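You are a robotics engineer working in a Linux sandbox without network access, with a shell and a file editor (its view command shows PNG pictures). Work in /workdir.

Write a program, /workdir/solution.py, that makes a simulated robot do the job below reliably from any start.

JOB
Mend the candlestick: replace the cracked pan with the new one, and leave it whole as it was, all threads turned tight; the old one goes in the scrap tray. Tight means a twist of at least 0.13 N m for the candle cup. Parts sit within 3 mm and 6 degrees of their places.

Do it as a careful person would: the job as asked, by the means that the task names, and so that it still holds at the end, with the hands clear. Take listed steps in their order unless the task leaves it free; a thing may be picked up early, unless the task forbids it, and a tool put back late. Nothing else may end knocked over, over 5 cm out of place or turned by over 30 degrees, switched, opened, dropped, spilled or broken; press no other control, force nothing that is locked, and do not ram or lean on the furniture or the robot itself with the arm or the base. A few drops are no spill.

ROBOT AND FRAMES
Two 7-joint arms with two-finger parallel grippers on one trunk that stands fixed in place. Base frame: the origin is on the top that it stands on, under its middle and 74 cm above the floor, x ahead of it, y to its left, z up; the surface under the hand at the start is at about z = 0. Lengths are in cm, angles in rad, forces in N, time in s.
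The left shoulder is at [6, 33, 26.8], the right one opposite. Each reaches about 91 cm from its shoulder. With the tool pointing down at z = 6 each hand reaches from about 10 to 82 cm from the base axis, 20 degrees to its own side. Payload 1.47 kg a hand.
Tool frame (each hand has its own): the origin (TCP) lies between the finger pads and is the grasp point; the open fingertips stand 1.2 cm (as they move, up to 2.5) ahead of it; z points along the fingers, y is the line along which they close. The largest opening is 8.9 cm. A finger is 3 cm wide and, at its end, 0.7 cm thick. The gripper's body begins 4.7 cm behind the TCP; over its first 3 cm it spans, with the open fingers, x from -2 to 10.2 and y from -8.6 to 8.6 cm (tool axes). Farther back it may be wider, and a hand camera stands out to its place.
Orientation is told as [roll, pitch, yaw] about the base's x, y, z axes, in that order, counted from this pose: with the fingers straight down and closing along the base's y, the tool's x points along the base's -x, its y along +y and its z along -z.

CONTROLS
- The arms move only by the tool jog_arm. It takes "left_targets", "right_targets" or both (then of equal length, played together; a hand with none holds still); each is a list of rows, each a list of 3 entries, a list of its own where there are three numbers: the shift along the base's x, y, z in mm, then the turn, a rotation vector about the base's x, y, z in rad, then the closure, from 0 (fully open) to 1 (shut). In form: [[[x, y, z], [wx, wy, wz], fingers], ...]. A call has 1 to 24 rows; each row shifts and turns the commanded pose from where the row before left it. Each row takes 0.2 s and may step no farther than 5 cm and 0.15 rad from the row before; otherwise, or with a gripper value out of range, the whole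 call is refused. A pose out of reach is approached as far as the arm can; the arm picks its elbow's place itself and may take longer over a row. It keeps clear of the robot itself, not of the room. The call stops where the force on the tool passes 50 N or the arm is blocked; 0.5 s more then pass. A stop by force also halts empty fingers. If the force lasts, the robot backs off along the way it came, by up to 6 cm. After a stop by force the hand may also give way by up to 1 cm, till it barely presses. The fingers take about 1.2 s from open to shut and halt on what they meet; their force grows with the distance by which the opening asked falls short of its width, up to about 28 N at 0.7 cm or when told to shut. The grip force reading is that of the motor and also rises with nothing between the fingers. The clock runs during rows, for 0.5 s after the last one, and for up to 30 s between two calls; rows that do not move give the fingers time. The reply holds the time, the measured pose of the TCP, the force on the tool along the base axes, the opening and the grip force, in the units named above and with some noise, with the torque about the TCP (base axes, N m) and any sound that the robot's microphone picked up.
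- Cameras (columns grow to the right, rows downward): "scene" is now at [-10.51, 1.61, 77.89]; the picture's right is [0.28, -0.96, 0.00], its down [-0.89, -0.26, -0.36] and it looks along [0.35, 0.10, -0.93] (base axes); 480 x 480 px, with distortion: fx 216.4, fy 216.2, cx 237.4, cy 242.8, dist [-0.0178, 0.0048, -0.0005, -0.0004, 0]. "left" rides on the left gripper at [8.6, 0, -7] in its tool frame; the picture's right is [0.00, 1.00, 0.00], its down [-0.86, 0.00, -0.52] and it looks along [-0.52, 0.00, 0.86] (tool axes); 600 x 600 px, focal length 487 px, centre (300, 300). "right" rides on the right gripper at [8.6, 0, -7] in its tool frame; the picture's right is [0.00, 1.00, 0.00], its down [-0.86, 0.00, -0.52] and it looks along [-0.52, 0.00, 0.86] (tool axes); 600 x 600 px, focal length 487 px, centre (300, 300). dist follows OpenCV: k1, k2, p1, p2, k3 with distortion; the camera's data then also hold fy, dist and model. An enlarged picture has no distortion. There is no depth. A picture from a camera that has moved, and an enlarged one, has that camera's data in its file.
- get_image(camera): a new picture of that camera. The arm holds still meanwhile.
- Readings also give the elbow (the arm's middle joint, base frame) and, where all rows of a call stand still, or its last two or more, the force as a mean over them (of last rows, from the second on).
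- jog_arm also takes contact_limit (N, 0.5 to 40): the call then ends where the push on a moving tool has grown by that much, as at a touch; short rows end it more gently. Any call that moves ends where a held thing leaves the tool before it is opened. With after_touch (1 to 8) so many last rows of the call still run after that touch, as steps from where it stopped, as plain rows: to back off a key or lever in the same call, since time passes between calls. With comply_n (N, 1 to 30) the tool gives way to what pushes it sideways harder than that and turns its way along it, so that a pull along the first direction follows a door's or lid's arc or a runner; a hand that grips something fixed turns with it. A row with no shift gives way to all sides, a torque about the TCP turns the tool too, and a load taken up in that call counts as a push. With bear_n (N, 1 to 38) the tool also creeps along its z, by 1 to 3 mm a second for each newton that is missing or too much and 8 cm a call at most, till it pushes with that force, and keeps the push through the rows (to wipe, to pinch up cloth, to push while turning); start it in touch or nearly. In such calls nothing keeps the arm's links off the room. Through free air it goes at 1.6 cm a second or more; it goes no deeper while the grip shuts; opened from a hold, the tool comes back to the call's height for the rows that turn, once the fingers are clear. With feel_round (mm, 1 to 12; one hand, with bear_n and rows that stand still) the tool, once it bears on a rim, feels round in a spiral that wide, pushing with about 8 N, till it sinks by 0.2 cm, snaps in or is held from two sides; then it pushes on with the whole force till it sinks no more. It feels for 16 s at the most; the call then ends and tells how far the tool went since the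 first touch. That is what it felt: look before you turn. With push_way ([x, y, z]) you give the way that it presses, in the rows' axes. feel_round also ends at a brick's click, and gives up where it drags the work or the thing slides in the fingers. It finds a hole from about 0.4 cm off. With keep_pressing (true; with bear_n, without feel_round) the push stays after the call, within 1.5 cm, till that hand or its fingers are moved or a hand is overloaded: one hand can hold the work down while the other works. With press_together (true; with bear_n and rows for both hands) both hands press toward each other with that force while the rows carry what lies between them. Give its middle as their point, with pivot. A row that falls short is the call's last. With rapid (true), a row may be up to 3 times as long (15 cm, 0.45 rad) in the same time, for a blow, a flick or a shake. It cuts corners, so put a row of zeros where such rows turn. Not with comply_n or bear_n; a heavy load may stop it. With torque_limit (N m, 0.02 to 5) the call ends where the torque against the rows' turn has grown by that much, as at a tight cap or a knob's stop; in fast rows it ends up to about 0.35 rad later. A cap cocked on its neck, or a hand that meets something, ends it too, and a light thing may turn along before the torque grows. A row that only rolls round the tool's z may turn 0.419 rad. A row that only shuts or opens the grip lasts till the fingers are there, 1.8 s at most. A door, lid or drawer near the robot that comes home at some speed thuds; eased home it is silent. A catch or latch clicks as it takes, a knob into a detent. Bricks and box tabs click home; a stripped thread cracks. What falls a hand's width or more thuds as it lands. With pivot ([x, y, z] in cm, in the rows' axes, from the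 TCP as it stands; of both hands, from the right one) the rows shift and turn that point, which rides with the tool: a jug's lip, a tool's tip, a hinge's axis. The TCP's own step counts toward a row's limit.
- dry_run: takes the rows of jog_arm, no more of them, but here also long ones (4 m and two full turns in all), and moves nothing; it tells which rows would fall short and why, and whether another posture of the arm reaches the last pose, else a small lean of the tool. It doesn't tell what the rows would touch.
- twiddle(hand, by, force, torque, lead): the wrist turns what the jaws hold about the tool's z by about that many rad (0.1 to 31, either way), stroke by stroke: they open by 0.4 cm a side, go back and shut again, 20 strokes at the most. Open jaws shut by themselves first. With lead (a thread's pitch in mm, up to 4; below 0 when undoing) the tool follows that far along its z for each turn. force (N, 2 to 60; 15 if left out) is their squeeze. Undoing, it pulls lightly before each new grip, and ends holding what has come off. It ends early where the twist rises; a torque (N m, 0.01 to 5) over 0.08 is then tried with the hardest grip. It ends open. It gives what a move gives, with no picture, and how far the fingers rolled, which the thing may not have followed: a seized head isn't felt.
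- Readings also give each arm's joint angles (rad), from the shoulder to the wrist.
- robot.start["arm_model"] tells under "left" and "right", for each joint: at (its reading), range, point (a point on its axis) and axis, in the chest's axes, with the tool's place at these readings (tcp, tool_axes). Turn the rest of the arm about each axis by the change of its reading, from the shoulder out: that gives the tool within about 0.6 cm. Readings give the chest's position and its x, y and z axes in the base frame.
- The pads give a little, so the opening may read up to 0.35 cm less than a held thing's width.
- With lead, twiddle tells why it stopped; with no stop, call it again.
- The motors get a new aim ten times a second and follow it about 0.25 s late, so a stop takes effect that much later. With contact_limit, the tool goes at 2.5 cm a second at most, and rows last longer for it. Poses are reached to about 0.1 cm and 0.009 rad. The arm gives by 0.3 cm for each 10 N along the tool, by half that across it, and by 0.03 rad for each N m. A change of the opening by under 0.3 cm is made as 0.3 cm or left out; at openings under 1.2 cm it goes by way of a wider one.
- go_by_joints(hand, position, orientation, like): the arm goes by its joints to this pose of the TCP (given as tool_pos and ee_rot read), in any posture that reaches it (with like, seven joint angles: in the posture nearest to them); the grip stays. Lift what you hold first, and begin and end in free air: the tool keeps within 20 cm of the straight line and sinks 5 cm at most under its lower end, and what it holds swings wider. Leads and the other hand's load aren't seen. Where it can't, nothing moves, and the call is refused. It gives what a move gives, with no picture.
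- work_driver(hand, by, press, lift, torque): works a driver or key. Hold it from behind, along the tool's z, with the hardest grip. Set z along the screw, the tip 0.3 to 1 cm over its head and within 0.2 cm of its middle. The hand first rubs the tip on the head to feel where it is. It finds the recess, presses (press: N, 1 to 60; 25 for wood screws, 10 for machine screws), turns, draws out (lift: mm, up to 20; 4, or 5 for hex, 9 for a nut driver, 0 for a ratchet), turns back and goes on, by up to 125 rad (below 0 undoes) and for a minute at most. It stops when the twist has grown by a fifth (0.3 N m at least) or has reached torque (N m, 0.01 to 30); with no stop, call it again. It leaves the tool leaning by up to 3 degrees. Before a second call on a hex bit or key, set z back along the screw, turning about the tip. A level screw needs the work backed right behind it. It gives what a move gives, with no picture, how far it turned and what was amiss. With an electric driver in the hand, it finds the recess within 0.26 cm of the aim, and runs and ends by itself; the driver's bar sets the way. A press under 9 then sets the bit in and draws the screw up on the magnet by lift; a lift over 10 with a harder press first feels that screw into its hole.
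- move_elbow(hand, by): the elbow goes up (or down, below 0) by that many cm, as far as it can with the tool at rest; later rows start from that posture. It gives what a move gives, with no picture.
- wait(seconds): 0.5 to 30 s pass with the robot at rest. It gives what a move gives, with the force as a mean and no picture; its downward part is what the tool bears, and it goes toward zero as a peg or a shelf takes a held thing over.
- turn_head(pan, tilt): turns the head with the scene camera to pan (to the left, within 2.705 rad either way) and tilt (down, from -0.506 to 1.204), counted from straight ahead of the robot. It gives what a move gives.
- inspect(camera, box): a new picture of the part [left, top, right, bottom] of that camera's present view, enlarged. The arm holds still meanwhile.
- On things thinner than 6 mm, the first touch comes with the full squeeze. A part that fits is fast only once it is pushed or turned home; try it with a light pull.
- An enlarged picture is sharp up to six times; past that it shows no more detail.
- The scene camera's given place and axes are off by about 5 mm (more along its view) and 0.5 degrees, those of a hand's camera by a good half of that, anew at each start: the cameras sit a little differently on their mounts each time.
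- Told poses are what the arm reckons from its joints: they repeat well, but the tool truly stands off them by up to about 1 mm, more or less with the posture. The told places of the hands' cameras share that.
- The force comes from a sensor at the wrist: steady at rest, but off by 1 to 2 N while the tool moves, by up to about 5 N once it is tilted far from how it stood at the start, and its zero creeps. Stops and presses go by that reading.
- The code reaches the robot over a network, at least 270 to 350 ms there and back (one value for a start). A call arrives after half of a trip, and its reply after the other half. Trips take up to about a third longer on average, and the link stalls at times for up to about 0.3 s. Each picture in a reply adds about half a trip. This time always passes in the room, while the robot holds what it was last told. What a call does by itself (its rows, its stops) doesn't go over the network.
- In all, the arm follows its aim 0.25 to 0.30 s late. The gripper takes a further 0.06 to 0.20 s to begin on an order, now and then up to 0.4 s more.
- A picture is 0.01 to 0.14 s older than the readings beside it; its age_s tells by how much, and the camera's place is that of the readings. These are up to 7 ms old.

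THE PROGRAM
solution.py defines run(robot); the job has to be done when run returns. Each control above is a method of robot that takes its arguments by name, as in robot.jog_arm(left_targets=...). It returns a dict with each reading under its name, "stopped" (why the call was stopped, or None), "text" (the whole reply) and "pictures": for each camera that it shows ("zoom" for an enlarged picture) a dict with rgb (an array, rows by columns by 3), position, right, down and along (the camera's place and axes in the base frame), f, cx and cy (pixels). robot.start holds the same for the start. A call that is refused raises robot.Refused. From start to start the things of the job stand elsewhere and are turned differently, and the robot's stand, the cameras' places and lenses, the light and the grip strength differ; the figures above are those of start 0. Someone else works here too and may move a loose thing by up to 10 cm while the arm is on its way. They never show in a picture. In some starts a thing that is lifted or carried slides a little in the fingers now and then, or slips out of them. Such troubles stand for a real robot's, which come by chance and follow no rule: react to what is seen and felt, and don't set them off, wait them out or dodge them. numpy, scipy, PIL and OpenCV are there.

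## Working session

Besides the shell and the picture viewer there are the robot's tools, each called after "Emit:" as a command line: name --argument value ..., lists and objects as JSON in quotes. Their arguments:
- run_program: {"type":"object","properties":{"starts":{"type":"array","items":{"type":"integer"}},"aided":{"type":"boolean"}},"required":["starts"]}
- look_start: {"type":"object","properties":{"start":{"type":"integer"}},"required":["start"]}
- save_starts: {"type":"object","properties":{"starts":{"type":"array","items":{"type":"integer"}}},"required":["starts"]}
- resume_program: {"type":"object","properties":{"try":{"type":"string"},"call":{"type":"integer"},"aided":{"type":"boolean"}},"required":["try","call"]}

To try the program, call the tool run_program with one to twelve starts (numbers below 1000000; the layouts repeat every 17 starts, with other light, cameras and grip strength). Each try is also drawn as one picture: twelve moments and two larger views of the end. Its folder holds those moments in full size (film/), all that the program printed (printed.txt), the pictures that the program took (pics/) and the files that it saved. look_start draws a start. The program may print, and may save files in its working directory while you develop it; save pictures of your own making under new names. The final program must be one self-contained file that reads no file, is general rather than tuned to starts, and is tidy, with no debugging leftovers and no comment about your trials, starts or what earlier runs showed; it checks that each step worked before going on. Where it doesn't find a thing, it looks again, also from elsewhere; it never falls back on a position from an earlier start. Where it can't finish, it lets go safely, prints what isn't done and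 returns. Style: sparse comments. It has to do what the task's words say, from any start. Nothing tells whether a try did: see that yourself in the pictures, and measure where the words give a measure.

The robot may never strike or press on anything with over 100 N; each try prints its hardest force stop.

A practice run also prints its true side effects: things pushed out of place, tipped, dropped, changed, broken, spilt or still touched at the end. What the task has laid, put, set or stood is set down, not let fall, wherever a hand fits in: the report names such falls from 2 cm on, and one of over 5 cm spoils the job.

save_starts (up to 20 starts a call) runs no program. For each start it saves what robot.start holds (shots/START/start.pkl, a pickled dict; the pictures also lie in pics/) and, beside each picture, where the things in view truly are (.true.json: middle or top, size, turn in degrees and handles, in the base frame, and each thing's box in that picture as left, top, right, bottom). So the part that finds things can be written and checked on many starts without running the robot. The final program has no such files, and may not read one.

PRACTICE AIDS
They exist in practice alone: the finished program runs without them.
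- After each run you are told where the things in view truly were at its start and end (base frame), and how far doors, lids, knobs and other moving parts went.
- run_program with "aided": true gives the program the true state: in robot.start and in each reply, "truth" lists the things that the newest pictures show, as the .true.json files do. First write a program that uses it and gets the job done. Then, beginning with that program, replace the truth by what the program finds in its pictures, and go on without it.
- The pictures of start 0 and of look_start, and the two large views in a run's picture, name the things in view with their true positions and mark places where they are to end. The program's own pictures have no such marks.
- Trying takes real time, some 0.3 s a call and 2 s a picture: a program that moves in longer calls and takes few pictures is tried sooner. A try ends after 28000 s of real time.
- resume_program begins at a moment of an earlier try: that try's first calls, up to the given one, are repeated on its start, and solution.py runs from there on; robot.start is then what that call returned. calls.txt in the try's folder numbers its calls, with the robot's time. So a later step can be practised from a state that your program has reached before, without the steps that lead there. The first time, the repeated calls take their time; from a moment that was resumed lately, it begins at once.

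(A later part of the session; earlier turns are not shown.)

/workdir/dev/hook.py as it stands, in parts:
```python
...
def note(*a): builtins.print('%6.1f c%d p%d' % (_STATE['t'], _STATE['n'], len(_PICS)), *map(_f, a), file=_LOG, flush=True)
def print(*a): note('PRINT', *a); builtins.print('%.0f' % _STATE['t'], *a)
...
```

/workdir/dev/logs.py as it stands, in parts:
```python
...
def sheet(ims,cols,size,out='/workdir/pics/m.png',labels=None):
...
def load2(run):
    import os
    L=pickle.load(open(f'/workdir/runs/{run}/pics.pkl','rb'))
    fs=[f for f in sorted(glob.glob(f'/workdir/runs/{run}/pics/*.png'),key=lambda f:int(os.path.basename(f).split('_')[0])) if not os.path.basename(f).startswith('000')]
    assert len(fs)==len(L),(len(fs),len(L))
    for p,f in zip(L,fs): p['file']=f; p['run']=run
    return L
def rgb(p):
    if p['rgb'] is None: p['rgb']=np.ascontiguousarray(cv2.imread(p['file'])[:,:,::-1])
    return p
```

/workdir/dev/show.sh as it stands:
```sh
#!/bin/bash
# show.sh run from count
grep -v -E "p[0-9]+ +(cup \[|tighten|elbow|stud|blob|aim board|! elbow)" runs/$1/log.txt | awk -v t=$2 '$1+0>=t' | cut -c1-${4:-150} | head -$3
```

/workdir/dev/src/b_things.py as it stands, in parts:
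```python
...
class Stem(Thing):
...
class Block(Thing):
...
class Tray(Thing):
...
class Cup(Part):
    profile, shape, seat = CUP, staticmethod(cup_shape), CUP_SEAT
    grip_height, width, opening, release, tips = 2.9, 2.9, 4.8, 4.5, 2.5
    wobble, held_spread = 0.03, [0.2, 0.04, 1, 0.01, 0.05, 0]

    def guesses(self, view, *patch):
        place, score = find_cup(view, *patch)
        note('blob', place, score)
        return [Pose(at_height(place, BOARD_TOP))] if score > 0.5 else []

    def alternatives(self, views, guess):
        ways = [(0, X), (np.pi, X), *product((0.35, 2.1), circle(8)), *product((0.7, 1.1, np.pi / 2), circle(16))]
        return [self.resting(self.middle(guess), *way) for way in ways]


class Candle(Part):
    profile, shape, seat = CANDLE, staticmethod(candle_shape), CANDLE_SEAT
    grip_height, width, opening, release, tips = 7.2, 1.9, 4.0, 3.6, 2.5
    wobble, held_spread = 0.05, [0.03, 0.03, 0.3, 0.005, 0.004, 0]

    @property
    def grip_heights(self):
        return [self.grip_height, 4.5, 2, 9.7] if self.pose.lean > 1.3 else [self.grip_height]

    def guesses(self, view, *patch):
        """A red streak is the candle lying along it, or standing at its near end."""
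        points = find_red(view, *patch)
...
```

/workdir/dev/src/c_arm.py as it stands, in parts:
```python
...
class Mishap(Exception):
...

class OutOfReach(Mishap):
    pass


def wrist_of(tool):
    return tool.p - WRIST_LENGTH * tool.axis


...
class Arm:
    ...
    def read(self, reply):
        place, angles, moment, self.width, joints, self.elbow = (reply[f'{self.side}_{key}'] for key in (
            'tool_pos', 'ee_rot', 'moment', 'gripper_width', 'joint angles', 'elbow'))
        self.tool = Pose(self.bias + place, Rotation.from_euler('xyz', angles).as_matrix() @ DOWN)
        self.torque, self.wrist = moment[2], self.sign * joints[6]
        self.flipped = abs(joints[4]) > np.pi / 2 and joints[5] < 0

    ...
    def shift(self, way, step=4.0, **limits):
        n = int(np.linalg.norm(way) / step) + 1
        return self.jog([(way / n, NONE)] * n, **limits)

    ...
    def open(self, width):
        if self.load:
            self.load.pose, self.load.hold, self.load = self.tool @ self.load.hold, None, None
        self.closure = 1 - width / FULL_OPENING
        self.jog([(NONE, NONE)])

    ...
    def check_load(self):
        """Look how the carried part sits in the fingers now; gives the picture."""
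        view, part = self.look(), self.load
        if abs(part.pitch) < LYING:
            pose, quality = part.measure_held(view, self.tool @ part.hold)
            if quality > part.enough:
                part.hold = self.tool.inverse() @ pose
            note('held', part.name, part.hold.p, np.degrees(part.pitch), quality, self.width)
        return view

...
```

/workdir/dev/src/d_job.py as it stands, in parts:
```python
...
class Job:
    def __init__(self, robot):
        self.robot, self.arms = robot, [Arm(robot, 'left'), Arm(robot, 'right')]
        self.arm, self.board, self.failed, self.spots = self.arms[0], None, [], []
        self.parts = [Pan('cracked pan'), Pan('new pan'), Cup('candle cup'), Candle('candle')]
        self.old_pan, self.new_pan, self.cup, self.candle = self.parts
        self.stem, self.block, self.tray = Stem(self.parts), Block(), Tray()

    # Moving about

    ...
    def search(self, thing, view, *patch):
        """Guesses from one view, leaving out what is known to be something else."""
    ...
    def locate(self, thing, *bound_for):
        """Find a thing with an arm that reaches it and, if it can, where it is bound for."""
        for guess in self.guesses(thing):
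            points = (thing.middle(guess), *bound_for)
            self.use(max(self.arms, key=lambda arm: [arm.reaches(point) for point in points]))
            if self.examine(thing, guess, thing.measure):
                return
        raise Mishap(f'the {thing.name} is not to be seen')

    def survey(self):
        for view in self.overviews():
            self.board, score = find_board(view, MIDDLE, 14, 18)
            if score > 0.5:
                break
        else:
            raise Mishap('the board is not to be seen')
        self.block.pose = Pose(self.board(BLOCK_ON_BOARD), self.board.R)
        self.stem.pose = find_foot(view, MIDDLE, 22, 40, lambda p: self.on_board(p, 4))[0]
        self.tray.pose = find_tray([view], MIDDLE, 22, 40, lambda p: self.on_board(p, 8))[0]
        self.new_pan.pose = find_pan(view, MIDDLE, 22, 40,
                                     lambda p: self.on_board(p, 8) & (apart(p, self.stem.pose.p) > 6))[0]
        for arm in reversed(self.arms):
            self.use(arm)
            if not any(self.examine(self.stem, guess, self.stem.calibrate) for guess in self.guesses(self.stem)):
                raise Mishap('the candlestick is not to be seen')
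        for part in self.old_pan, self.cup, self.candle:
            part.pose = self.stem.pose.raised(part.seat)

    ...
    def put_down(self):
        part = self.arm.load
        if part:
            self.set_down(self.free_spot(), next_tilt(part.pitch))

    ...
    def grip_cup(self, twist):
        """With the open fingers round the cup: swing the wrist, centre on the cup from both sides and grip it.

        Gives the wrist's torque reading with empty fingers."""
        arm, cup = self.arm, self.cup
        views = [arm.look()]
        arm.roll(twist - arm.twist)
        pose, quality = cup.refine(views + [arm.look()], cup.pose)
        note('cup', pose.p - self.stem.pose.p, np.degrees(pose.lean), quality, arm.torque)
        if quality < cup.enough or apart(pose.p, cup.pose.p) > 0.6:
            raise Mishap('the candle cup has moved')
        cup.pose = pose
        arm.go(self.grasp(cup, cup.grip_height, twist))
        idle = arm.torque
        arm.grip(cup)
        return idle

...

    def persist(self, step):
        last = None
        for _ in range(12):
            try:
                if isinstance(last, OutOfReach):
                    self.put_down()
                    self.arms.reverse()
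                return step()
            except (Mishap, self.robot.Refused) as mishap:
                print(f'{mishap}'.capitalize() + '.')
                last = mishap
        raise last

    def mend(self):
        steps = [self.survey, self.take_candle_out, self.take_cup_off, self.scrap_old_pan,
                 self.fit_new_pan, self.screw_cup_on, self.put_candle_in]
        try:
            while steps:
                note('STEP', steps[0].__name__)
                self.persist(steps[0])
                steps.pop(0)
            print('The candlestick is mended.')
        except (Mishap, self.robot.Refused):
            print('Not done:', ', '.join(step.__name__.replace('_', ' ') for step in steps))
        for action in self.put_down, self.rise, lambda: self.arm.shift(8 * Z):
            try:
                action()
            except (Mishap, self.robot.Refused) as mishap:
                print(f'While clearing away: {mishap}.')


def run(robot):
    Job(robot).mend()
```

Emit:
run_program --starts '[131,132,133,134,135,136,137,138,139,140,141,142]'

```text
start 131: the program ran to its end; ended at 1380 s after 775 calls; force stops 0; side effects: cs cracked was dropped, not set down; picture: runs/039_start131/film.png
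truly, at the start (base frame, cm): candlestick stem middle [24.6, -3.7, 7.6], turned -112.0 degrees; new pan middle [30.5, 20.2, 1.6], turned -150.0 degrees; red candle middle [24.6, -3.7, 21.0], turned -112.0 degrees; candle cup middle [24.6, -3.7, 15.3], turned -112.0 degrees; cracked pan middle [24.6, -3.7, 13.4], turned -112.0 degrees; scrap tray top [24.7, -20.9, 1.3], turned -97.0 degrees; scrap tray middle [24.7, -20.9, 2.2], turned -97.0 degrees; candlestick leaflet middle [60.0, -0.8, 13.3], turned -86.0 degrees; candlestick project board middle [30.8, -3.5, 1.5], turned -97.0 degrees
truly, at the end (base frame, cm): candlestick stem middle [24.6, -3.6, 7.6], turned -113.0 degrees; new pan middle [24.7, -3.6, 13.4], turned 173.0 degrees; red candle middle [24.6, -3.7, 21.0], turned -64.0 degrees; candle cup middle [24.6, -3.6, 15.3], turned 171.0 degrees; cracked pan middle [22.2, -23.3, 2.0], turned -85.0 degrees; scrap tray top [24.7, -20.9, 1.3], turned -97.0 degrees; candlestick project board middle [30.8, -3.5, 1.5], turned -97.0 degrees; scrap tray middle [24.7, -20.9, 2.2], turned -97.0 degrees
93 The candle slipped out of the fingers.
228 The candle cup slipped out of the fingers.
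327 The cracked pan slipped out of the fingers.
475 The candle cup slipped out of the fingers.
558 The hand met something on its way.
586 The hand met something on its way.
615 The hand met something on its way.
644 The hand met something on its way.
672 The hand met something on its way.
680 The left hand has no way there.
735 The hand met something on its way.
765 The hand met something on its way.
1140 The candle slipped out of the fingers.
1377 The candlestick is mended.

start 132: the program ran to its end; ended at 1154 s after 705 calls; force stops 0; side effects: none; picture: runs/039_start132/film.png
truly, at the start (base frame, cm): candlestick stem middle [37.2, 5.3, 7.6], turned -100.0 degrees; new pan middle [18.2, 2.9, 1.5], turned 102.0 degrees; red candle middle [37.2, 5.3, 21.0], turned -100.0 degrees; candle cup middle [37.2, 5.3, 15.3], turned -100.0 degrees; cracked pan middle [37.2, 5.3, 13.4], turned -100.0 degrees; scrap tray top [26.1, -11.9, 1.3], turned -151.0 degrees; candlestick leaflet middle [58.8, -8.0, 13.3], turned -84.0 degrees; scrap tray middle [26.1, -11.9, 2.2], turned -151.0 degrees; candlestick project board middle [31.3, -4.3, 1.5], turned -92.0 degrees; mirror leaflet middle [62.9, 3.0, 81.3], turned -90.0 degrees
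truly, at the end (base frame, cm): candlestick stem middle [37.1, 5.2, 7.6], turned -102.0 degrees; new pan middle [37.1, 5.2, 13.4], turned 83.0 degrees; red candle middle [37.1, 5.2, 21.0], turned -142.0 degrees; candle cup middle [37.1, 5.2, 15.3], turned -73.0 degrees; cracked pan middle [26.1, -11.9, 2.0], turned -111.0 degrees; scrap tray top [26.2, -11.9, 1.3], turned -151.0 degrees; candlestick leaflet middle [58.8, -8.0, 13.3], turned -84.0 degrees; candlestick project board middle [31.3, -4.3, 1.5], turned -92.0 degrees; mirror leaflet middle [62.9, 3.0, 81.3], turned -90.0 degrees; scrap tray middle [26.2, -11.9, 2.2], turned -151.0 degrees
88 The candle slipped out of the fingers.
461 The candle cup slipped out of the fingers.
815 The candle slipped out of the fingers.
881 The candle cup does not take the candle.
1015 The candle slipped out of the fingers.
1152 The candlestick is mended.

start 133: the program ran to its end; ended at 793 s after 461 calls; force stops 0; side effects: none; picture: runs/039_start133/film.png
truly, at the start (base frame, cm): candlestick stem middle [32.9, 4.4, 7.6], turned -67.0 degrees; new pan middle [24.2, 23.7, 1.6], turned -31.0 degrees; red candle middle [32.9, 4.4, 21.0], turned -67.0 degrees; candle cup middle [32.9, 4.4, 15.3], turned -67.0 degrees; cracked pan middle [32.9, 4.4, 13.4], turned -67.0 degrees; scrap tray top [25.4, -17.0, 1.3], turned -97.0 degrees; candlestick project board middle [31.7, 0.3, 1.5], turned -97.0 degrees; candlestick leaflet middle [62.0, 2.4, 13.3], turned -90.0 degrees
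truly, at the end (base frame, cm): candlestick stem middle [32.7, 4.3, 7.6], turned -64.0 degrees; new pan middle [32.7, 4.3, 13.4], turned 30.0 degrees; red candle middle [32.7, 4.4, 21.0], turned 168.0 degrees; candle cup middle [32.7, 4.3, 15.3], turned -141.0 degrees; cracked pan middle [25.2, -17.0, 2.0], turned -5.0 degrees; scrap tray top [25.4, -17.1, 1.3], turned -97.0 degrees; candlestick project board middle [31.7, 0.3, 1.5], turned -97.0 degrees; candlestick leaflet middle [62.0, 2.4, 13.3], turned -90.0 degrees
96 The candle slipped out of the fingers.
657 The candle slipped out of the fingers.
791 The candlestick is mended.

start 134: the program ran to its end; ended at 1031 s after 646 calls; force stops 0; side effects: none; picture: runs/039_start134/film.png
truly, at the start (base frame, cm): candlestick stem middle [33.0, 9.6, 7.6], turned -156.0 degrees; new pan middle [20.1, 15.6, 1.6], turned -55.0 degrees; red candle middle [33.0, 9.6, 21.0], turned -156.0 degrees; candle cup middle [33.0, 9.6, 15.3], turned -156.0 degrees; cracked pan middle [33.0, 9.6, 13.4], turned -156.0 degrees; scrap tray top [23.8, -12.1, 1.3], turned -99.0 degrees; candlestick project board middle [30.6, 5.1, 1.5], turned -99.0 degrees; scrap tray middle [23.8, -12.1, 2.2], turned -99.0 degrees; candlestick leaflet middle [60.5, 4.9, 13.3], turned -91.0 degrees
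truly, at the end (base frame, cm): candlestick stem middle [33.1, 9.6, 7.6], turned -156.0 degrees; new pan middle [15.3, 31.3, 0.7], turned 35.0 degrees; red candle middle [39.5, 23.9, 6.8], turned -131.0 degrees; candle cup middle [36.3, -2.1, 3.1], turned -46.0 degrees; cracked pan middle [23.8, -12.1, 2.0], turned -126.0 degrees; scrap tray top [23.8, -12.1, 1.3], turned -99.0 degrees; candlestick project board middle [30.6, 5.1, 1.5], turned -99.0 degrees; candlestick leaflet middle [60.5, 4.9, 13.3], turned -91.0 degrees
264 The candle cup slipped out of the fingers.
390 The new pan slipped out of the fingers.
711 The right hand has no way there.
736 The right hand has no way there.
772 The right hand has no way there.
815 The right hand has no way there.
840 The right hand has no way there.
883 The right hand has no way there.
909 The right hand has no way there.
951 The right hand has no way there.
960 The right hand has no way there.
994 The right hand has no way there.
1027 The right hand has no way there.
1027 Not done: fit new pan, screw cup on, put candle in

start 135: the program ran to its end; ended at 771 s after 452 calls; force stops 0; side effects: none; picture: runs/039_start135/film.png
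truly, at the start (base frame, cm): candlestick stem middle [31.8, -7.6, 7.6], turned -46.0 degrees; new pan middle [19.7, 11.0, 1.6], turned -56.0 degrees; red candle middle [31.8, -7.6, 21.0], turned -46.0 degrees; candle cup middle [31.8, -7.6, 15.3], turned -46.0 degrees; cracked pan middle [31.8, -7.6, 13.4], turned -46.0 degrees; scrap tray top [26.5, -30.6, 1.3], turned -93.0 degrees; scrap tray middle [26.5, -30.6, 2.2], turned -93.0 degrees; candlestick project board middle [31.4, -12.8, 1.5], turned -93.0 degrees; candlestick leaflet middle [60.3, -15.9, 13.3], turned -93.0 degrees
truly, at the end (base frame, cm): candlestick stem middle [31.8, -7.7, 7.6], turned -47.0 degrees; new pan middle [31.9, -7.7, 13.4], turned -68.0 degrees; red candle middle [31.9, -7.6, 21.0], turned -46.0 degrees; candle cup middle [31.8, -7.7, 15.3], turned -58.0 degrees; cracked pan middle [26.5, -30.5, 2.0], turned 9.0 degrees; scrap tray top [26.5, -30.6, 1.3], turned -93.0 degrees; candlestick project board middle [31.4, -12.8, 1.5], turned -93.0 degrees; scrap tray middle [26.5, -30.6, 2.2], turned -93.0 degrees; candlestick leaflet middle [60.3, -15.9, 13.3], turned -93.0 degrees
387 The new pan slipped out of the fingers.
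768 The candlestick is mended.

start 136: the program ran to its end; ended at 839 s after 497 calls; force stops 0; side effects: none; picture: runs/039_start136/film.png
truly, at the start (base frame, cm): candlestick stem middle [20.4, 3.6, 7.6], turned -83.0 degrees; new pan middle [24.7, 31.3, 1.6], turned -53.0 degrees; red candle middle [20.4, 3.6, 21.0], turned -83.0 degrees; candle cup middle [20.4, 3.6, 15.3], turned -83.0 degrees; cracked pan middle [20.4, 3.6, 13.4], turned -83.0 degrees; scrap tray top [22.4, -12.4, 1.3], turned -91.0 degrees; candlestick leaflet middle [52.5, 0.6, 13.3], turned -88.0 degrees; scrap tray middle [22.4, -12.4, 2.2], turned -91.0 degrees; candlestick project board middle [26.6, 5.5, 1.5], turned -91.0 degrees
truly, at the end (base frame, cm): candlestick stem middle [20.4, 3.6, 7.6], turned -85.0 degrees; new pan middle [20.4, 3.6, 13.4], turned 9.0 degrees; red candle middle [20.4, 3.6, 21.0], turned -87.0 degrees; candle cup middle [20.4, 3.6, 15.3], turned 11.0 degrees; cracked pan middle [22.1, -12.4, 2.0], turned -90.0 degrees; scrap tray top [22.4, -12.4, 1.3], turned -91.0 degrees; candlestick project board middle [26.6, 5.5, 1.5], turned -91.0 degrees; scrap tray middle [22.4, -12.4, 2.2], turned -91.0 degrees
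101 The candle slipped out of the fingers.
692 The candle slipped out of the fingers.
836 The candlestick is mended.

start 137: the program ran to its end; ended at 3194 s after 2075 calls; force stops 0; side effects: cs cracked on the floor; cs cracked was dropped, not set down; picture: runs/039_start137/film.png
truly, at the start (base frame, cm): candlestick stem middle [36.2, -4.1, 7.6], turned -112.0 degrees; new pan middle [31.3, 9.4, 1.6], turned 134.0 degrees; red candle middle [36.2, -4.1, 21.0], turned -112.0 degrees; candle cup middle [36.2, -4.1, 15.3], turned -112.0 degrees; cracked pan middle [36.2, -4.1, 13.4], turned -112.0 degrees; scrap tray top [19.3, -12.6, 1.3], turned 179.0 degrees
truly, at the end (base frame, cm): candlestick stem middle [36.1, -4.1, 7.6], turned -112.0 degrees; new pan middle [31.3, 9.4, 1.6], turned 134.0 degrees; red candle middle [38.9, 9.7, 6.8], turned -97.0 degrees; candle cup middle [35.3, -15.0, 3.1], turned 40.0 degrees; scrap tray top [19.3, -12.6, 1.3], turned 179.0 degrees; scrap tray middle [19.3, -12.6, 2.2], turned 179.0 degrees; candlestick project board middle [31.7, -9.8, 1.5], turned -94.0 degrees; candlestick leaflet middle [60.3, -15.9, 13.3], turned -88.0 degrees
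230 The candle cup slipped out of the fingers.
295 The cracked pan slipped out of the fingers.
564 The cracked pan is not to be seen.
819 The cracked pan is not to be seen.
1078 The cracked pan is not to be seen.
1333 The cracked pan is not to be seen.
1600 The cracked pan is not to be seen.
1865 The cracked pan is not to be seen.
2132 The cracked pan is not to be seen.
2384 The cracked pan is not to be seen.
2649 The cracked pan is not to be seen.
2909 The cracked pan is not to be seen.
3190 The cracked pan is not to be seen.
3190 Not done: scrap old pan, fit new pan, screw cup on, put candle in

start 138: the program ran to its end; ended at 521 s after 292 calls; force stops 0; side effects: none; picture: runs/039_start138/film.png
truly, at the start (base frame, cm): candlestick stem middle [23.9, -2.6, 7.6], turned -127.0 degrees; new pan middle [29.7, 16.8, 1.6], turned -167.0 degrees; red candle middle [23.9, -2.6, 21.0], turned -127.0 degrees; candle cup middle [23.9, -2.6, 15.3], turned -127.0 degrees; cracked pan middle [23.9, -2.6, 13.4], turned -127.0 degrees; scrap tray top [25.3, -23.5, 1.3], turned -92.0 degrees; candlestick leaflet middle [59.0, 0.8, 13.3], turned -86.0 degrees
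truly, at the end (base frame, cm): candlestick stem middle [23.8, -2.5, 7.6], turned -127.0 degrees; new pan middle [23.8, -2.5, 13.4], turned 119.0 degrees; red candle middle [36.3, 14.2, 6.8], turned -96.0 degrees; candle cup middle [32.8, 0.0, 2.3], turned -146.0 degrees; cracked pan middle [25.1, -23.5, 2.0], turned -66.0 degrees; scrap tray top [25.3, -23.5, 1.3], turned -92.0 degrees; candlestick project board middle [29.8, -5.6, 1.5], turned -92.0 degrees; scrap tray middle [25.3, -23.5, 2.2], turned -92.0 degrees; candlestick leaflet middle [59.0, 0.8, 13.3], turned -86.0 degrees
254 The candle cup slipped out of the fingers.
498 The candle cup slipped out of the fingers.
            ~~~~~~~~~~~~~~~^^^^^^
  File "solution.py", line 1131, in best_grasp
    return self.roomiest(poses, costs, part.opening, *(self.stack() if part.mounted else [part]))
           ~~~~~~~~~~~~~^^^^^^^^^^^^^^^^^^^^^^^^^^^^^^^^^^^^^^^^^^^^^^^^^^^^^^^^^^^^^^^^^^^^^^^^^
  File "solution.py", line 954, in roomiest
    rooms, cramp = self.rate(poses, opening, *but)
                   ~~~~~~~~~^^^^^^^^^^^^^^^^^^^^^^
  File "solution.py", line 949, in rate
    spans = np.linalg.norm([wrist_of(pose) - self.arm.shoulder for pose in poses], axis=1)
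    return sqrt(add.reduce(s, axis=axis, keepdims=keepdims))
                ~~~~~~~~~~^^^^^^^^^^^^^^^^^^^^^^^^^^^^^^^^^
numpy.exceptions.AxisError: axis 1 is out of bounds for array of dimension 1

start 139: the program ran to its end; ended at 939 s after 561 calls; force stops 0; side effects: none; picture: runs/039_start139/film.png
truly, at the start (base frame, cm): candlestick stem middle [26.1, 0.7, 7.6], turned -90.0 degrees; new pan middle [24.9, 20.3, 1.6], turned -100.0 degrees; red candle middle [26.1, 0.7, 21.0], turned -90.0 degrees; candle cup middle [26.1, 0.7, 15.3], turned -90.0 degrees; cracked pan middle [26.1, 0.7, 13.4], turned -90.0 degrees; scrap tray top [23.7, -21.5, 1.3], turned -100.0 degrees; scrap tray middle [23.7, -21.5, 2.2], turned -100.0 degrees; candlestick project board middle [30.8, -4.5, 1.5], turned -100.0 degrees; candlestick leaflet middle [61.5, -3.0, 13.3], turned -91.0 degrees
truly, at the end (base frame, cm): candlestick stem middle [26.2, 0.6, 7.6], turned -92.0 degrees; new pan middle [26.1, 0.6, 13.4], turned -150.0 degrees; red candle middle [26.2, 0.6, 21.0], turned -64.0 degrees; candle cup middle [26.2, 0.6, 15.3], turned 24.0 degrees; cracked pan middle [23.5, -21.5, 2.0], turned -31.0 degrees; scrap tray top [23.7, -21.5, 1.3], turned -100.0 degrees; candlestick project board middle [30.8, -4.5, 1.5], turned -100.0 degrees; scrap tray middle [23.7, -21.5, 2.2], turned -100.0 degrees
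96 The candle slipped out of the fingers.
310 The cracked pan slipped out of the fingers.
464 The new pan slipped out of the fingers.
469 The right elbow would swing too wide.
600 The candle cup slipped out of the fingers.
817 The candle slipped out of the fingers.
937 The candlestick is mended.

start 140: the program ran to its end; ended at 1206 s after 694 calls; force stops 0; side effects: none; picture: runs/039_start140/film.png
truly, at the start (base frame, cm): candlestick stem middle [37.6, 1.2, 7.6], turned -128.0 degrees; new pan middle [21.3, 11.2, 1.6], turned 78.0 degrees; red candle middle [37.6, 1.2, 21.0], turned -128.0 degrees; candle cup middle [37.6, 1.2, 15.3], turned -128.0 degrees; cracked pan middle [37.6, 1.2, 13.4], turned -128.0 degrees; scrap tray top [27.9, -16.1, 1.3], turned -89.0 degrees; candlestick leaflet middle [57.9, -2.3, 13.3], turned -90.0 degrees; scrap tray middle [27.9, -16.1, 2.2], turned -89.0 degrees; candlestick project board middle [31.7, 2.0, 1.5], turned -89.0 degrees
truly, at the end (base frame, cm): candlestick stem middle [37.6, 1.2, 7.6], turned -129.0 degrees; new pan middle [37.7, 1.1, 13.4], turned 66.0 degrees; red candle middle [37.6, 1.2, 21.0], turned -151.0 degrees; candle cup middle [37.6, 1.2, 15.3], turned 163.0 degrees; cracked pan middle [27.8, -16.0, 2.0], turned -142.0 degrees; scrap tray top [27.9, -16.1, 1.3], turned -89.0 degrees; candlestick leaflet middle [59.0, -2.0, 13.3], turned -89.0 degrees; candlestick project board middle [31.7, 2.0, 1.5], turned -89.0 degrees; scrap tray middle [27.9, -16.1, 2.2], turned -89.0 degrees
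93 The candle slipped out of the fingers.
327 The cracked pan slipped out of the fingers.
473 The new pan slipped out of the fingers.
538 The new pan has moved.
567 The hand met something on its way.
790 The candle cup slipped out of the fingers.
1064 The candle slipped out of the fingers.
1203 The candlestick is mended.

start 141: the program ran to its end; ended at 867 s after 531 calls; force stops 0; side effects: none; picture: runs/039_start141/film.png
truly, at the start (base frame, cm): candlestick stem middle [35.2, 8.9, 7.6], turned -104.0 degrees; new pan middle [23.3, 9.2, 1.6], turned 153.0 degrees; red candle middle [35.2, 8.9, 21.0], turned -104.0 degrees; candle cup middle [35.2, 8.9, 15.3], turned -104.0 degrees; cracked pan middle [35.2, 8.9, 13.4], turned -104.0 degrees; scrap tray top [27.8, -11.3, 1.3], turned -91.0 degrees
truly, at the end (base frame, cm): candlestick stem middle [35.1, 8.8, 7.6], turned -107.0 degrees; new pan middle [35.2, 8.7, 13.4], turned -52.0 degrees; red candle middle [35.1, 8.8, 21.0], turned -42.0 degrees; candle cup middle [35.1, 8.8, 15.3], turned -6.0 degrees; cracked pan middle [27.7, -11.2, 2.0], turned -36.0 degrees; scrap tray top [27.9, -11.3, 1.3], turned -91.0 degrees; candlestick leaflet middle [58.4, 0.5, 13.3], turned -89.0 degrees; candlestick project board middle [32.2, 6.6, 1.5], turned -91.0 degrees; scrap tray middle [27.9, -11.3, 2.2], turned -91.0 degrees
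362 The new pan slipped out of the fingers.
724 The candle slipped out of the fingers.
865 The candlestick is mended.

start 142: the program ran to its end; ended at 1137 s after 652 calls; force stops 0; side effects: cs cracked was dropped, not set down; picture: runs/039_start142/film.png
truly, at the start (base frame, cm): candlestick stem middle [30.6, 6.6, 7.6], turned -105.0 degrees; new pan middle [24.1, 28.5, 1.6], turned 147.0 degrees; red candle middle [30.6, 6.6, 21.0], turned -105.0 degrees; candle cup middle [30.6, 6.6, 15.3], turned -105.0 degrees; cracked pan middle [30.6, 6.6, 13.4], turned -105.0 degrees; scrap tray top [23.5, -7.2, 1.3], turned -100.0 degrees; candlestick leaflet middle [61.9, 1.6, 13.3], turned -90.0 degrees; candlestick project board middle [30.5, 9.9, 1.5], turned -100.0 degrees; mirror leaflet middle [62.9, 8.0, 81.3], turned -90.0 degrees; scrap tray middle [23.5, -7.2, 2.2], turned -100.0 degrees
truly, at the end (base frame, cm): candlestick stem middle [30.6, 6.5, 7.6], turned -106.0 degrees; new pan middle [30.6, 6.5, 13.4], turned -132.0 degrees; red candle middle [30.6, 6.5, 21.0], turned -63.0 degrees; candle cup middle [30.6, 6.5, 15.3], turned -162.0 degrees; cracked pan middle [23.7, -9.5, 2.0], turned -7.0 degrees; scrap tray top [23.5, -7.2, 1.3], turned -100.0 degrees; candlestick project board middle [30.5, 9.9, 1.5], turned -100.0 degrees; scrap tray middle [23.5, -7.2, 2.2], turned -100.0 degrees; candlestick leaflet middle [61.9, 1.6, 13.3], turned -90.0 degrees
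312 The cracked pan slipped out of the fingers.
412 The new pan slipped out of the fingers.
584 The candle cup slipped out of the fingers.
941 The candle slipped out of the fingers.
1133 The candlestick is mended.
```

```bash
cd /workdir && dev/show.sh 039_start138 490 14 170; echo; dev/show.sh 039_start131 470 50 170
```

```text
 492.9 c276 p83 held candle cup [ 0.02 -0.01  4.03] 0.566 0.557 2.970
 492.9 c276 p83 room 7.027 0.000 [-0.01 -0.    0.  ] 0
 496.0 c278 p83   ! (heard: thud)
 496.0 c278 p83 DROP candle cup [23.64 -2.51 21.33]
 497.7 c279 p83 PRINT The candle cup slipped out of the fingers.
 507.2 c286 p86 examine candle cup [23.91 -3.11  1.04] 86.876 0.302 [ 0.2  -0.56  0.14]
 520.7 c292 p89 examine candle cup [23.86 -3.14  0.98] 95.188 0.331 [-0.04 -0.02 -0.06]
 520.7 c292 p89 holds candle cup [  0.19  -0.55 -12.62] 95.188
 520.7 c292 p89 Traceback (most recent call last):
 520.7 c292 p89 END cpu 34.385

 473.7 c297 p100   ! (heard: thud)
 473.7 c297 p100 DROP candle cup [38.06 -5.1  20.41]
 475.3 c298 p100 PRINT The candle cup slipped out of the fingers.
 482.0 c305 p103 examine candle cup [41.99 -7.56  5.23] 139.657 0.009 [ 3.9  -2.46  4.33]
 495.6 c311 p106 examine candlestick [24.73 -3.71  0.9 ] 0.000 0.729 [-0.03  0.    0.  ]
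 501.8 c317 p109 examine candle cup [25.28 -4.06  0.95] 91.271 0.248 [  0.55  -0.35 -12.15]
 522.2 c329 p115 examine candle cup [49.12  1.5   1.56] 90.217 0.626 [ 1.77 -0.9   0.66]
 535.4 c335 p118 examine candle cup [49.14  1.51  1.52] 89.942 0.641 [ 0.02  0.01 -0.04]
 535.4 c335 p118 holds candle cup [ 24.4    5.22 -12.08] 89.942
 535.4 c335 p118 room -0.257 0.931 [-0.81 -0.06  0.  ] 3.105
 557.9 c340 p118 PRINT The hand met something on its way.
 567.0 c347 p121 examine candle cup [49.27  1.52  1.47] 89.678 0.652 [ 0.14  0.01 -0.06]
 567.0 c347 p121 holds candle cup [ 24.54   5.23 -12.13] 89.678
 567.0 c347 p121 room -0.193 2.199 [-0.63 -0.07  0.  ] 3.686
 585.8 c351 p121 PRINT The hand met something on its way.
 594.8 c358 p124 examine candle cup [49.28  1.53  1.48] 89.989 0.649 [0.   0.01 0.02]
 594.8 c358 p124 holds candle cup [ 24.54   5.24 -12.12] 89.989
 594.8 c358 p124 room -0.255 0.928 [-0.4  -0.03  0.  ] 5.834
 612.9 c363 p125 reach candle cup [-0.03 -0.01  0.04] 0.570 [-0.05  0.02  0.02]
 614.9 c364 p125 PRINT The hand met something on its way.
 623.8 c371 p128 examine candle cup [49.26  1.52  1.45] 89.353 0.689 [-0.02 -0.01 -0.03]
 623.8 c371 p128 holds candle cup [ 24.53   5.23 -12.15] 89.353
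 623.8 c371 p128 room -0.212 2.204 [-0.32 -0.05  0.  ] 6.037
 641.5 c376 p129 reach candle cup [-0.03  0.05  0.05] 0.623 [-0.1  -0.03 -0.  ]
 643.8 c377 p129 PRINT The hand met something on its way.
 652.5 c384 p132 examine candle cup [49.27  1.51  1.45] 89.729 0.653 [ 0.01 -0.01  0.  ]
 652.5 c384 p132 holds candle cup [ 24.53   5.22 -12.15] 89.729
 652.5 c384 p132 room -0.287 0.933 [-0.04 -0.05  0.  ] 6.131
 669.7 c389 p133 reach candle cup [-0.01 -0.04  0.09] 0.718 [-0.07 -0.01 -0.02]
 672.0 c390 p133 PRINT The hand met something on its way.
 680.4 c397 p136 examine candle cup [49.27  1.52  1.43] 89.378 0.688 [-0.    0.01 -0.02]
 680.4 c397 p136 holds candle cup [ 24.53   5.23 -12.17] 89.378
 680.4 c397 p136 PRINT The left hand has no way there.
 710.3 c411 p139 examine candle cup [49.37  1.53  1.46] 90.553 0.642 [0.11 0.01 0.03]
 710.3 c411 p139 holds candle cup [ 24.64   5.24 -12.14] 90.553
 710.3 c411 p139 room -0.232 0.891 [-0.57 -0.06  0.  ] 3.885
 731.7 c416 p140 reach candle cup [0.09 0.07 0.09] 0.491 [-0.02 -0.11  0.  ]
 734.8 c417 p140 PRINT The hand met something on its way.
 744.3 c424 p143 examine candle cup [49.37  1.53  1.38] 90.454 0.660 [-0.   -0.   -0.08]
 744.3 c424 p143 holds candle cup [ 24.64   5.24 -12.22] 90.454
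 744.3 c424 p143 room -0.221 2.255 [-0.75 -0.09  0.  ] 3.721
 762.0 c429 p144 reach candle cup [-0.05 -0.11  0.1 ] 0.685 [-0.02 -0.05 -0.05]
 765.0 c430 p144 PRINT The hand met something on its way.
 774.7 c437 p147 examine candle cup [49.38  1.52  1.41] 90.592 0.699 [ 0.01 -0.01  0.04]
 774.7 c437 p147 holds candle cup [ 24.65   5.23 -12.19] 90.592
 774.7 c437 p147 room -0.240 0.910 [-0.27 -0.05  0.  ] 6.304
 792.0 c442 p148 reach candle cup [-0.06  0.05  0.06] 0.501 [ 0.06 -0.1  -0.01]
 794.9 c444 p149 reach candle cup [-0.04  0.11  0.05] 0.518 [-0.05  0.02  0.01]
 804.8 c450 p150 room 3.959 0.991 [-0.05  0.26  0.  ] -3.730
 821.2 c456 p151 lowered candle cup True -0.110 [-0.13 -0.08 -0.11] 1.571
```

```bash
cd /workdir && python - <<'EOF'
import glob,re,collections,numpy as np
D=collections.defaultdict(list)
for f in sorted(glob.glob('runs/0[23]*/log.txt')):
    for l in open(f):
        m=re.search(r'examine (.*?) \[(.*?)\] (\S+) (\S+) \[',l)
        if m:
            p=np.array(m[2].split(),float); lean=float(m[3]); q=float(m[4])
            D[m[1],'lying' if lean>12 else 'up'].append((q,f[5:17],l[:12].split()[0],p.round(1).tolist(),lean))
for k in sorted(D):
    q=np.array([x[0] for x in D[k]])
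    print(k,len(q),np.histogram(q,[0,.15,.2,.25,.3,.35,.4,.45,.5,.55,.6,.7,1.01])[0])
print()
for k in sorted(D):
    if k[0] in('candle cup','candle','new pan','cracked pan'):
        L=[x for x in D[k] if 0.3<=x[0]<0.45]
        seen=set()
        for x in L:
            if (x[1],round(x[3][0]/3),round(x[3][1]/3)) in seen: continue
            seen.add((x[1],round(x[3][0]/3),round(x[3][1]/3))); print(k,x)
EOF
```

```text
('candle', 'lying') 142 [  0   0   0   0   0   0   0   1   1   3  24 113]
('candle', 'up') 195 [ 2  1  1  2  1  0  0  0  1 13 84 90]
('candle cup', 'lying') 300 [ 10  14  78  41  13   0   0   0   9  26 109   0]
('candle cup', 'up') 217 [  3   2   1   0   0   0   0   2   2  45 107  55]
('candlestick', 'up') 227 [  0   0   0   0   0   0   0   0   2  16 121  88]
('cracked pan', 'lying') 420 [261 150   5   0   0   0   0   1   0   1   0   2]
('cracked pan', 'up') 133 [17  0  1  0  0  0  0  0  2  4 34 75]
('new pan', 'lying') 69 [28 21  0  0  0  0  0  0  0  0  1 19]
('new pan', 'up') 231 [  1   0   2  17  10   1   0   1   2   2  29 166]
('scrap tray', 'up') 127 [26  0  0  1  5  4  1  3 30 10 42  5]
('wooden block', 'up') 64 [ 0  0  0  0  0  0  0  1  6  9 18 30]

('candle', 'up') (0.33, '039_start132', '849.1', [37.4, 10.3, 1.2], 7.029)
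('candle cup', 'lying') (0.3, '024_start104', '542.6', [47.0, -12.4, 1.2], 91.481)
('candle cup', 'lying') (0.301, '027_start116', '274.1', [35.8, -2.9, 2.3], 83.641)
('candle cup', 'lying') (0.301, '027_start116', '862.7', [36.7, -1.5, 1.6], 84.532)
('candle cup', 'lying') (0.307, '027_start118', '554.5', [31.9, -8.1, 0.8], 88.819)
('candle cup', 'lying') (0.339, '039_start132', '909.8', [37.6, 4.8, 0.8], 93.182)
('candle cup', 'lying') (0.302, '039_start138', '507.2', [23.9, -3.1, 1.0], 86.876)
('new pan', 'up') (0.359, '039_start134', '710.9', [15.2, 31.4, 0.0], 0.653)
```

```bash
cd /workdir && grep -H "examine scrap tray" runs/0[23]*/log.txt | awk '{for(i=1;i<=NF;i++) if($i ~ /\]$/){print $(i+2), $0; break}}' | sort -n | cut -c1-150 | sed -n 22,46p; python - <<'EOF'
import glob,re,collections,numpy as np
D=collections.defaultdict(list)
for f in sorted(glob.glob('runs/0[23]*/log.txt')):
    for l in open(f):
        m=re.search(r'held (.*?) \[(.*?)\] (\S+) (\S+) ',l)
        if m: D['held '+m[1]].append(float(m[4]))
        m=re.search(r'p\d+ cup \[(.*?)\] (\S+) (\S+) ',l)
        if m: D['gripcup'].append(float(m[3]))
        m=re.search(r'reach (.*?) \[(.*?)\] (\S+) ',l)
        if m: D['reach '+m[1]].append(float(m[3]))
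        m=re.search(r'aim (.*?) \[(.*?)\] (\S+)',l)
        if m: D['aim '+m[1]].append(float(m[3]))
print([0,.15,.2,.25,.3,.35,.4,.45,.5,.55,.6,.7,1.01])
for k in sorted(D): print(k.ljust(20),len(D[k]),np.histogram(D[k],[0,.15,.2,.25,.3,.35,.4,.45,.5,.55,.6,.7,1.01])[0])
EOF
```

```text
0.000 runs/021_start110/log.txt:1075.4 c734 p294 examine scrap tray [ 12.8 -17.2   0.9] 0.000 0.000 [-1.6  3.   0. ]
0.000 runs/021_start110/log.txt:1131.8 c773 p313 examine scrap tray [27.4 31.6  0.9] 0.000 0.000 [ 2.2 -2.6  0. ]
0.000 runs/021_start110/log.txt:1143.1 c780 p316 examine scrap tray [49.4 27.4  0.9] 0.000 0.000 [ 4.  -3.4  0. ]
0.000 runs/021_start110/log.txt:1169.3 c800 p325 examine scrap tray [16.8 32.4  0.9] 0.000 0.000 [-1.   3.8  0. ]
0.000 runs/021_start110/log.txt:1178.5 c807 p328 examine scrap tray [37.  28.   0.9] 0.000 0.000 [ 2.4 -3.6  0. ]
0.291 runs/021_start110/log.txt: 939.6 c638 p257 examine scrap tray [28.  30.7  0.9] 0.000 0.291 [ 2.6 -3.1  0. ]
0.300 runs/021_start110/log.txt: 350.5 c231 p85 examine scrap tray [26.1 30.3  0.9] 0.000 0.300 [ 0.7 -3.7  0. ]
0.308 runs/021_start110/log.txt: 397.5 c265 p100 examine scrap tray [36.  24.3  0.9] 0.000 0.308 [-4.  -3.7  0. ]
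0.311 runs/021_start110/log.txt: 983.1 c672 p272 examine scrap tray [36.7 26.1  0.9] 0.000 0.311 [-3.5 -2.3  0. ]
0.338 runs/021_start110/log.txt: 293.6 c191 p66 examine scrap tray [ 17.5 -21.4   0.9] 0.000 0.338 [ 3.7 -0.6  0. ]
0.346 runs/021_start110/log.txt: 341.2 c225 p82 examine scrap tray [19.8 -4.1  0.9] 0.000 0.346 [1.2 2.7 0. ]
0.351 runs/021_start110/log.txt: 768.0 c515 p199 examine scrap tray [20.53 -2.87  0.9 ] 0.000 0.351 [1.93 3.93 0.  ]
0.359 runs/021_start110/log.txt:1159.7 c793 p322 examine scrap tray [20.9 10.9  0.9] 0.000 0.359 [1.7 3.3 0. ]
0.370 runs/021_start110/log.txt: 378.1 c251 p94 examine scrap tray [21.1 11.4  0.9] 0.000 0.370 [1.9 4.  0. ]
0.386 runs/021_start110/log.txt:1122.5 c767 p310 examine scrap tray [19.1 -2.6  0.9] 0.000 0.386 [3.7 3.4 0. ]
0.401 runs/021_start110/log.txt:1198.3 c821 p334 examine scrap tray [ 19.2 -21.7   0.9] 0.000 0.401 [ 4.  -0.5  0. ]
0.488 runs/025_start110/log.txt: 268.4 c166 p51 examine scrap tray [ 21.6 -22.    0.9] 0.000 0.488 [-0.6 -0.4  0. ]
0.490 runs/027_start110/log.txt: 271.9 c164 p50 examine scrap tray [ 21.6 -22.    0.9] 0.000 0.490 [-0.6 -0.4  0. ]
0.490 runs/032_start127/log.txt: 283.0 c179 p55 examine scrap tray [ 22.  -22.    0.9] 0.000 0.490 [0.6 0.4 0. ]
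0.500 runs/021_start110/log.txt: 735.3 c494 p189 examine scrap tray [ 21.5 -22.    0.9] 0.000 0.500 [-0.1  0.   0. ]
0.503 runs/021_start110/log.txt: 886.8 c604 p241 examine scrap tray [ 21.5 -21.9   0.9] 0.000 0.503 [ 0.1 -0.1  0. ]
0.506 runs/021_start110/log.txt: 913.7 c620 p248 examine scrap tray [ 21.5 -21.9   0.9] 0.000 0.506 [-0.7 -0.3  0. ]
0.508 runs/021_start110/log.txt: 728.7 c488 p186 examine scrap tray [ 21.4 -22.    0.9] 0.000 0.508 [ 0.  -0.2  0. ]
0.511 runs/021_start110/log.txt: 860.4 c580 p229 examine scrap tray [ 21.4 -22.    0.9] 0.000 0.511 [-0.4 -0.2  0. ]
0.513 runs/021_start110/log.txt: 503.6 c339 p128 examine scrap tray [ 21.5 -22.    0.9] 0.000 0.513 [-0.1  0.   0. ]
[0, 0.15, 0.2, 0.25, 0.3, 0.35, 0.4, 0.45, 0.5, 0.55, 0.6, 0.7, 1.01]
aim board            318 [  0   0   0   0   0   0   0   0   0   0   0 318]
aim candle cup       44 [ 1  0  0  0  0  1 10  5 15 10  2  0]
aim candlestick      115 [  0   0   0   0   0   0   0   0   0   0   9 106]
aim scrap tray       41 [ 0  0  0  0  0  0  0  0  0  0  0 41]
aim wooden block     39 [ 0  0  0  0  0  0  0  0  0  0  0 39]
gripcup              812 [  0   0   0   1   0   0   0  16  23  57 298 417]
held candle          200 [ 2  0  0  0  1  2  7 16 24 28 83 37]
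held candle cup      227 [  0   0   0   0   0   5   4   6  16  34 155   7]
held cracked pan     117 [ 0  0  0  0  0  0  0  0  0  0 38 79]
held new pan         296 [  1   0   0   0   0   0   0   1   3   2  38 251]
reach candle         359 [  1   0   0   1   1   1   4   5   6  44 158 138]
reach candle cup     521 [  1   2   2   1   0   2   4   4  35  39 159 272]
reach cracked pan    81 [ 1  0  0  0  0  0  0  0  0  4 13 63]
reach new pan        332 [  0   1   0   1   1   1   0   1   2   9  33 283]
```

```bash
cd /workdir && python - <<'EOF'
def sub(p,a,b):
    s=open(p).read(); assert s.count(a)==1,(p,a,s.count(a)); open(p,'w').write(s.replace(a,b))
B,C,D='dev/src/b_things.py','dev/src/c_arm.py','dev/src/d_job.py'
sub(B,"    wobble, held_spread = 0.03, [0.2, 0.04, 1, 0.01, 0.05, 0]","    enough, wobble, held_spread = 0.42, 0.03, [0.2, 0.04, 1, 0.01, 0.05, 0]")
sub(B,"    wobble, held_spread = 0.05, [0.03, 0.03, 0.3, 0.005, 0.004, 0]","    enough, wobble, held_spread = 0.42, 0.05, [0.03, 0.03, 0.3, 0.005, 0.004, 0]")
sub(C,"if quality > part.enough:","if quality > 0.3:")
sub(C,"class OutOfReach(Mishap):\n    pass\n","class OutOfReach(Mishap):\n    pass\n\n\nclass NotFound(Mishap):\n    pass\n")
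sub(D,"if quality < cup.enough or apart","if quality < 0.3 or apart")
sub(D,"spans = np.linalg.norm([wrist_of(pose) - self.arm.shoulder for pose in poses], axis=1)","spans = np.array([np.linalg.norm(wrist_of(pose) - self.arm.shoulder) for pose in poses])")
sub(D,"raise Mishap(f'the {thing.name} is not to be seen')","raise NotFound(f'the {thing.name} is not to be seen')")
sub(D,"raise Mishap('the board is not to be seen')","raise NotFound('the board is not to be seen')")
sub(D,"raise Mishap('the candlestick is not to be seen')","raise NotFound('the candlestick is not to be seen')")
s=open(D).read()
old=s[s.index("    def persist(self, step):"):s.index("def run(robot):")]
new='''    def persist(self, step):
        """Do a step, starting it anew after each mishap; tells whether it got done."""
        patience, last = 12, None
        while patience > 0:
            try:
                if isinstance(last, OutOfReach):
                    self.put_down()
                    self.arms.reverse()
                step()
                return True
            except self.troubles as trouble:
                print(f'{trouble}'.capitalize() + '.')
                patience, last = patience - (4 if isinstance(trouble, NotFound) else 1), trouble
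        return False

    def mend(self):
        steps = [self.survey, self.take_candle_out, self.take_cup_off, self.scrap_old_pan,
                 self.fit_new_pan, self.screw_cup_on, self.put_candle_in]
        while steps and self.persist(steps[0]):
            note('DONE', steps[0].__name__)
            steps.pop(0)
        for action in self.put_down, self.rise, lambda: self.arm.shift(8 * Z):
            try:
                action()
            except self.troubles as trouble:
                print(f'While clearing away: {trouble}.')
        undone = ', '.join(step.__name__.replace('_', ' ') for step in steps)
        print(f'Not done: {undone}.' if steps else 'The candlestick is mended.')


'''
s=s.replace(old,new)
s=s.replace("        self.stem, self.block, self.tray = Stem(self.parts), Block(), Tray()\n","        self.stem, self.block, self.tray = Stem(self.parts), Block(), Tray()\n        self.troubles = Mishap, robot.Refused, ValueError\n")
open(D,'w').write(s)
EOF
grep -n "Traceback" runs/0*/log.txt | head; grep -c "" runs/039_start132/log.txt; dev/show.sh 039_start132 810 40 170
```

```text
runs/015_start0/log.txt:7:  34.5 c21 p10 Traceback (most recent call last):
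runs/017_start104/log.txt:105: 556.3 c341 p137 Traceback (most recent call last):
runs/023_start104/log.txt:20: 127.2 c50 p7 Traceback (most recent call last):
runs/029_start3/log.txt:817:4635.5 c2070 p530 Traceback (most recent call last):
runs/030_start3/log.txt:42: 172.3 c108 p31 Traceback (most recent call last):
runs/030_start4/log.txt:35: 171.8 c99 p30 Traceback (most recent call last):
runs/039_start138/log.txt:96: 520.7 c292 p89 Traceback (most recent call last):
244
 810.4 c488 p139 held candle [0.04 0.02 8.  ] -0.408 0.742 1.850
 810.4 c488 p139 room 3.956 0.000 [ 0.    0.01 -0.  ] 0
 813.0 c490 p139   ! (heard: thud)
 813.0 c490 p139 DROP candle [37.22  5.08 29.06]
 814.6 c491 p139 PRINT The candle slipped out of the fingers.
 823.6 c498 p142 examine candle [38.48 11.   -0.09] 8.122 0.242 [ 1.24  5.88 -0.99]
 830.2 c504 p145 examine candlestick [37.21  5.13  0.9 ] 0.000 0.640 [-0.08 -0.13  0.  ]
 836.3 c510 p148 examine candle [37.97 11.31  0.06] 9.763 0.269 [  0.76   6.19 -15.04]
 849.1 c522 p154 examine candle [37.44 10.3   1.2 ] 7.029 0.330 [-0.77 -4.41 -0.67]
 849.1 c522 p154 holds candle [  0.26   5.13 -13.9 ] 7.029
 849.1 c522 p154 room 0.023 2.000 [ 0. -0.  0.] 0.877
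 857.4 c527 p155 reach candle [ 0.16  1.59 -0.14] 0.614 [-0.02  0.    0.03]
 861.6 c529 p156 reach candle [0.36 2.28 0.59] 0.583 [-0.02 -0.03  0.02]
 867.3 c532 p156 lift stopped candle 4 0.270
 869.3 c533 p156 lift stopped candle 6 0.290
 875.4 c537 p157 held candle [ 0.66 -0.    8.39] -5.124 0.045 1.870
 875.4 c537 p157 room 3.812 0.000 [ 0.06  0.07 -0.  ] 0
 881.4 c541 p158 held candle [ 0.66 -0.    8.39] -5.124 0.049 1.870
 881.4 c541 p158 aim candle cup [ 0.47 -0.72 -0.1 ] 0.053
 881.4 c541 p158 PRINT The candle cup does not take the candle.
 891.0 c548 p161 examine candle cup [37.49  4.69  1.28] 88.145 0.267 [  0.32  -0.46 -11.82]
 903.6 c554 p164 examine candlestick [37.15  5.11  0.9 ] 0.000 0.704 [-0.06 -0.01 -0.  ]
 909.8 c560 p167 examine candle cup [37.64  4.85  0.84] 93.182 0.339 [  0.49  -0.27 -12.26]
 921.9 c566 p170 examine candle cup [37.51  4.66  1.07] 94.027 0.293 [-0.13 -0.19  0.23]
 955.5 c587 p177 examine candle cup [44.59  3.93  2.55] 82.200 0.258 [-1.91 -1.82  1.65]
 975.2 c599 p183 examine candle cup [37.47  4.64  1.27] 95.330 0.291 [-1.78  3.64  0.37]
 998.8 c613 p189 examine candle cup [38.81 -4.99  0.61] 24.305 0.120 [-0.19  1.51 -0.29]
1015.2 c620 p192   ! (heard: thud)
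1015.2 c620 p192   ! stop stopped in row 9 (left hand): the held thing left the tool; the commanded pose is now the measured one
1015.2 c620 p192 PRINT The candle slipped out of the fingers.
1022.3 c627 p195 examine candle cup [37.18  5.1  13.05] 0.198 0.668 [-0.   -0.05 -0.05]
1029.0 c633 p198 examine candle [29.11 13.46  2.01] 91.428 0.791 [-8.59 -2.71  1.11]
1036.1 c639 p201 examine candle [29.01 13.49  1.85] 90.479 0.811 [-0.09  0.03 -0.17]
1036.1 c639 p201 holds candle [ -8.16   8.39 -13.2 ] 90.479
1036.1 c639 p201 room 2.872 1.319 [-0.78  0.16  0.  ] 3.989
1058.4 c648 p202 reach candle [-0.05 -0.1  -0.17] 0.802 [-0.01  0.    0.01]
1060.8 c650 p203 reach candle [-0.06 -0.1  -0.13] 0.643 [ 0.01  0.   -0.04]
1070.7 c656 p204 room 3.313 1.325 [ 0.7  -0.34  0.  ] 0
1090.3 c664 p205 lowered candle True 0.324 [-0.02  0.06  0.32] 0
1102.2 c673 p208 examine candle [28.78 16.59  0.86] 0.235 0.746 [ 0.06 -0.06 -0.36]
```

```bash
cd /workdir && cat dev/logs.py | head -40; python - <<'EOF'
import sys; sys.path.insert(0,'dev')
from logs import *
import inspect; print(inspect.signature(sheet), inspect.signature(load2), inspect.signature(rgb))
EOF
```

```text
import pickle, glob, cv2, numpy as np
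def load(run):
    L=pickle.load(open(f'/workdir/runs/{run}/log.pkl','rb'))
    for p in L:
        p['rgb']=cv2.imdecode(p['rgb'],1); p['run']=run
    return L
def runs(pat='*'): return sorted(r.split('/')[-2] for r in glob.glob(f'/workdir/runs/{pat}/log.pkl'))
def sheet(ims,cols,size,out='/workdir/pics/m.png',labels=None):
    o=[]
    for i,im in enumerate(ims):
        h,w=im.shape[:2]; k=size/max(h,w)
        im=cv2.resize(np.ascontiguousarray(im),(int(w*k),int(h*k)),interpolation=cv2.INTER_AREA if k<1 else cv2.INTER_CUBIC)
        c=np.zeros((size,size,3),np.uint8); c[:im.shape[0],:im.shape[1]]=im[:,:,::-1]
        if labels: cv2.putText(c,labels[i],(3,14),0,0.45,(0,255,255),1)
        o.append(c)
    while len(o)%cols: o.append(np.zeros_like(o[0]))
    cv2.imwrite(out,np.vstack([np.hstack(o[i:i+cols]) for i in range(0,len(o),cols)]))
def load2(run):
    import os
    L=pickle.load(open(f'/workdir/runs/{run}/pics.pkl','rb'))
    fs=[f for f in sorted(glob.glob(f'/workdir/runs/{run}/pics/*.png'),key=lambda f:int(os.path.basename(f).split('_')[0])) if not os.path.basename(f).startswith('000')]
    assert len(fs)==len(L),(len(fs),len(L))
    for p,f in zip(L,fs): p['file']=f; p['run']=run
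    return L
def rgb(p):
    if p['rgb'] is None: p['rgb']=np.ascontiguousarray(cv2.imread(p['file'])[:,:,::-1])
    return p
(ims, cols, size, out='/workdir/pics/m.png', labels=None) (run) (p)
```

```bash
cd /workdir && python - <<'EOF'
import sys; sys.path.insert(0,'dev')
from logs import *
L=load2('039_start132')
I=[139,140,141,151,152,153,154,155,156]
sheet([rgb(L[i])['rgb'] for i in I],3,400,labels=[str(i+1) for i in I])
EOF
```

```text
(no output)
```

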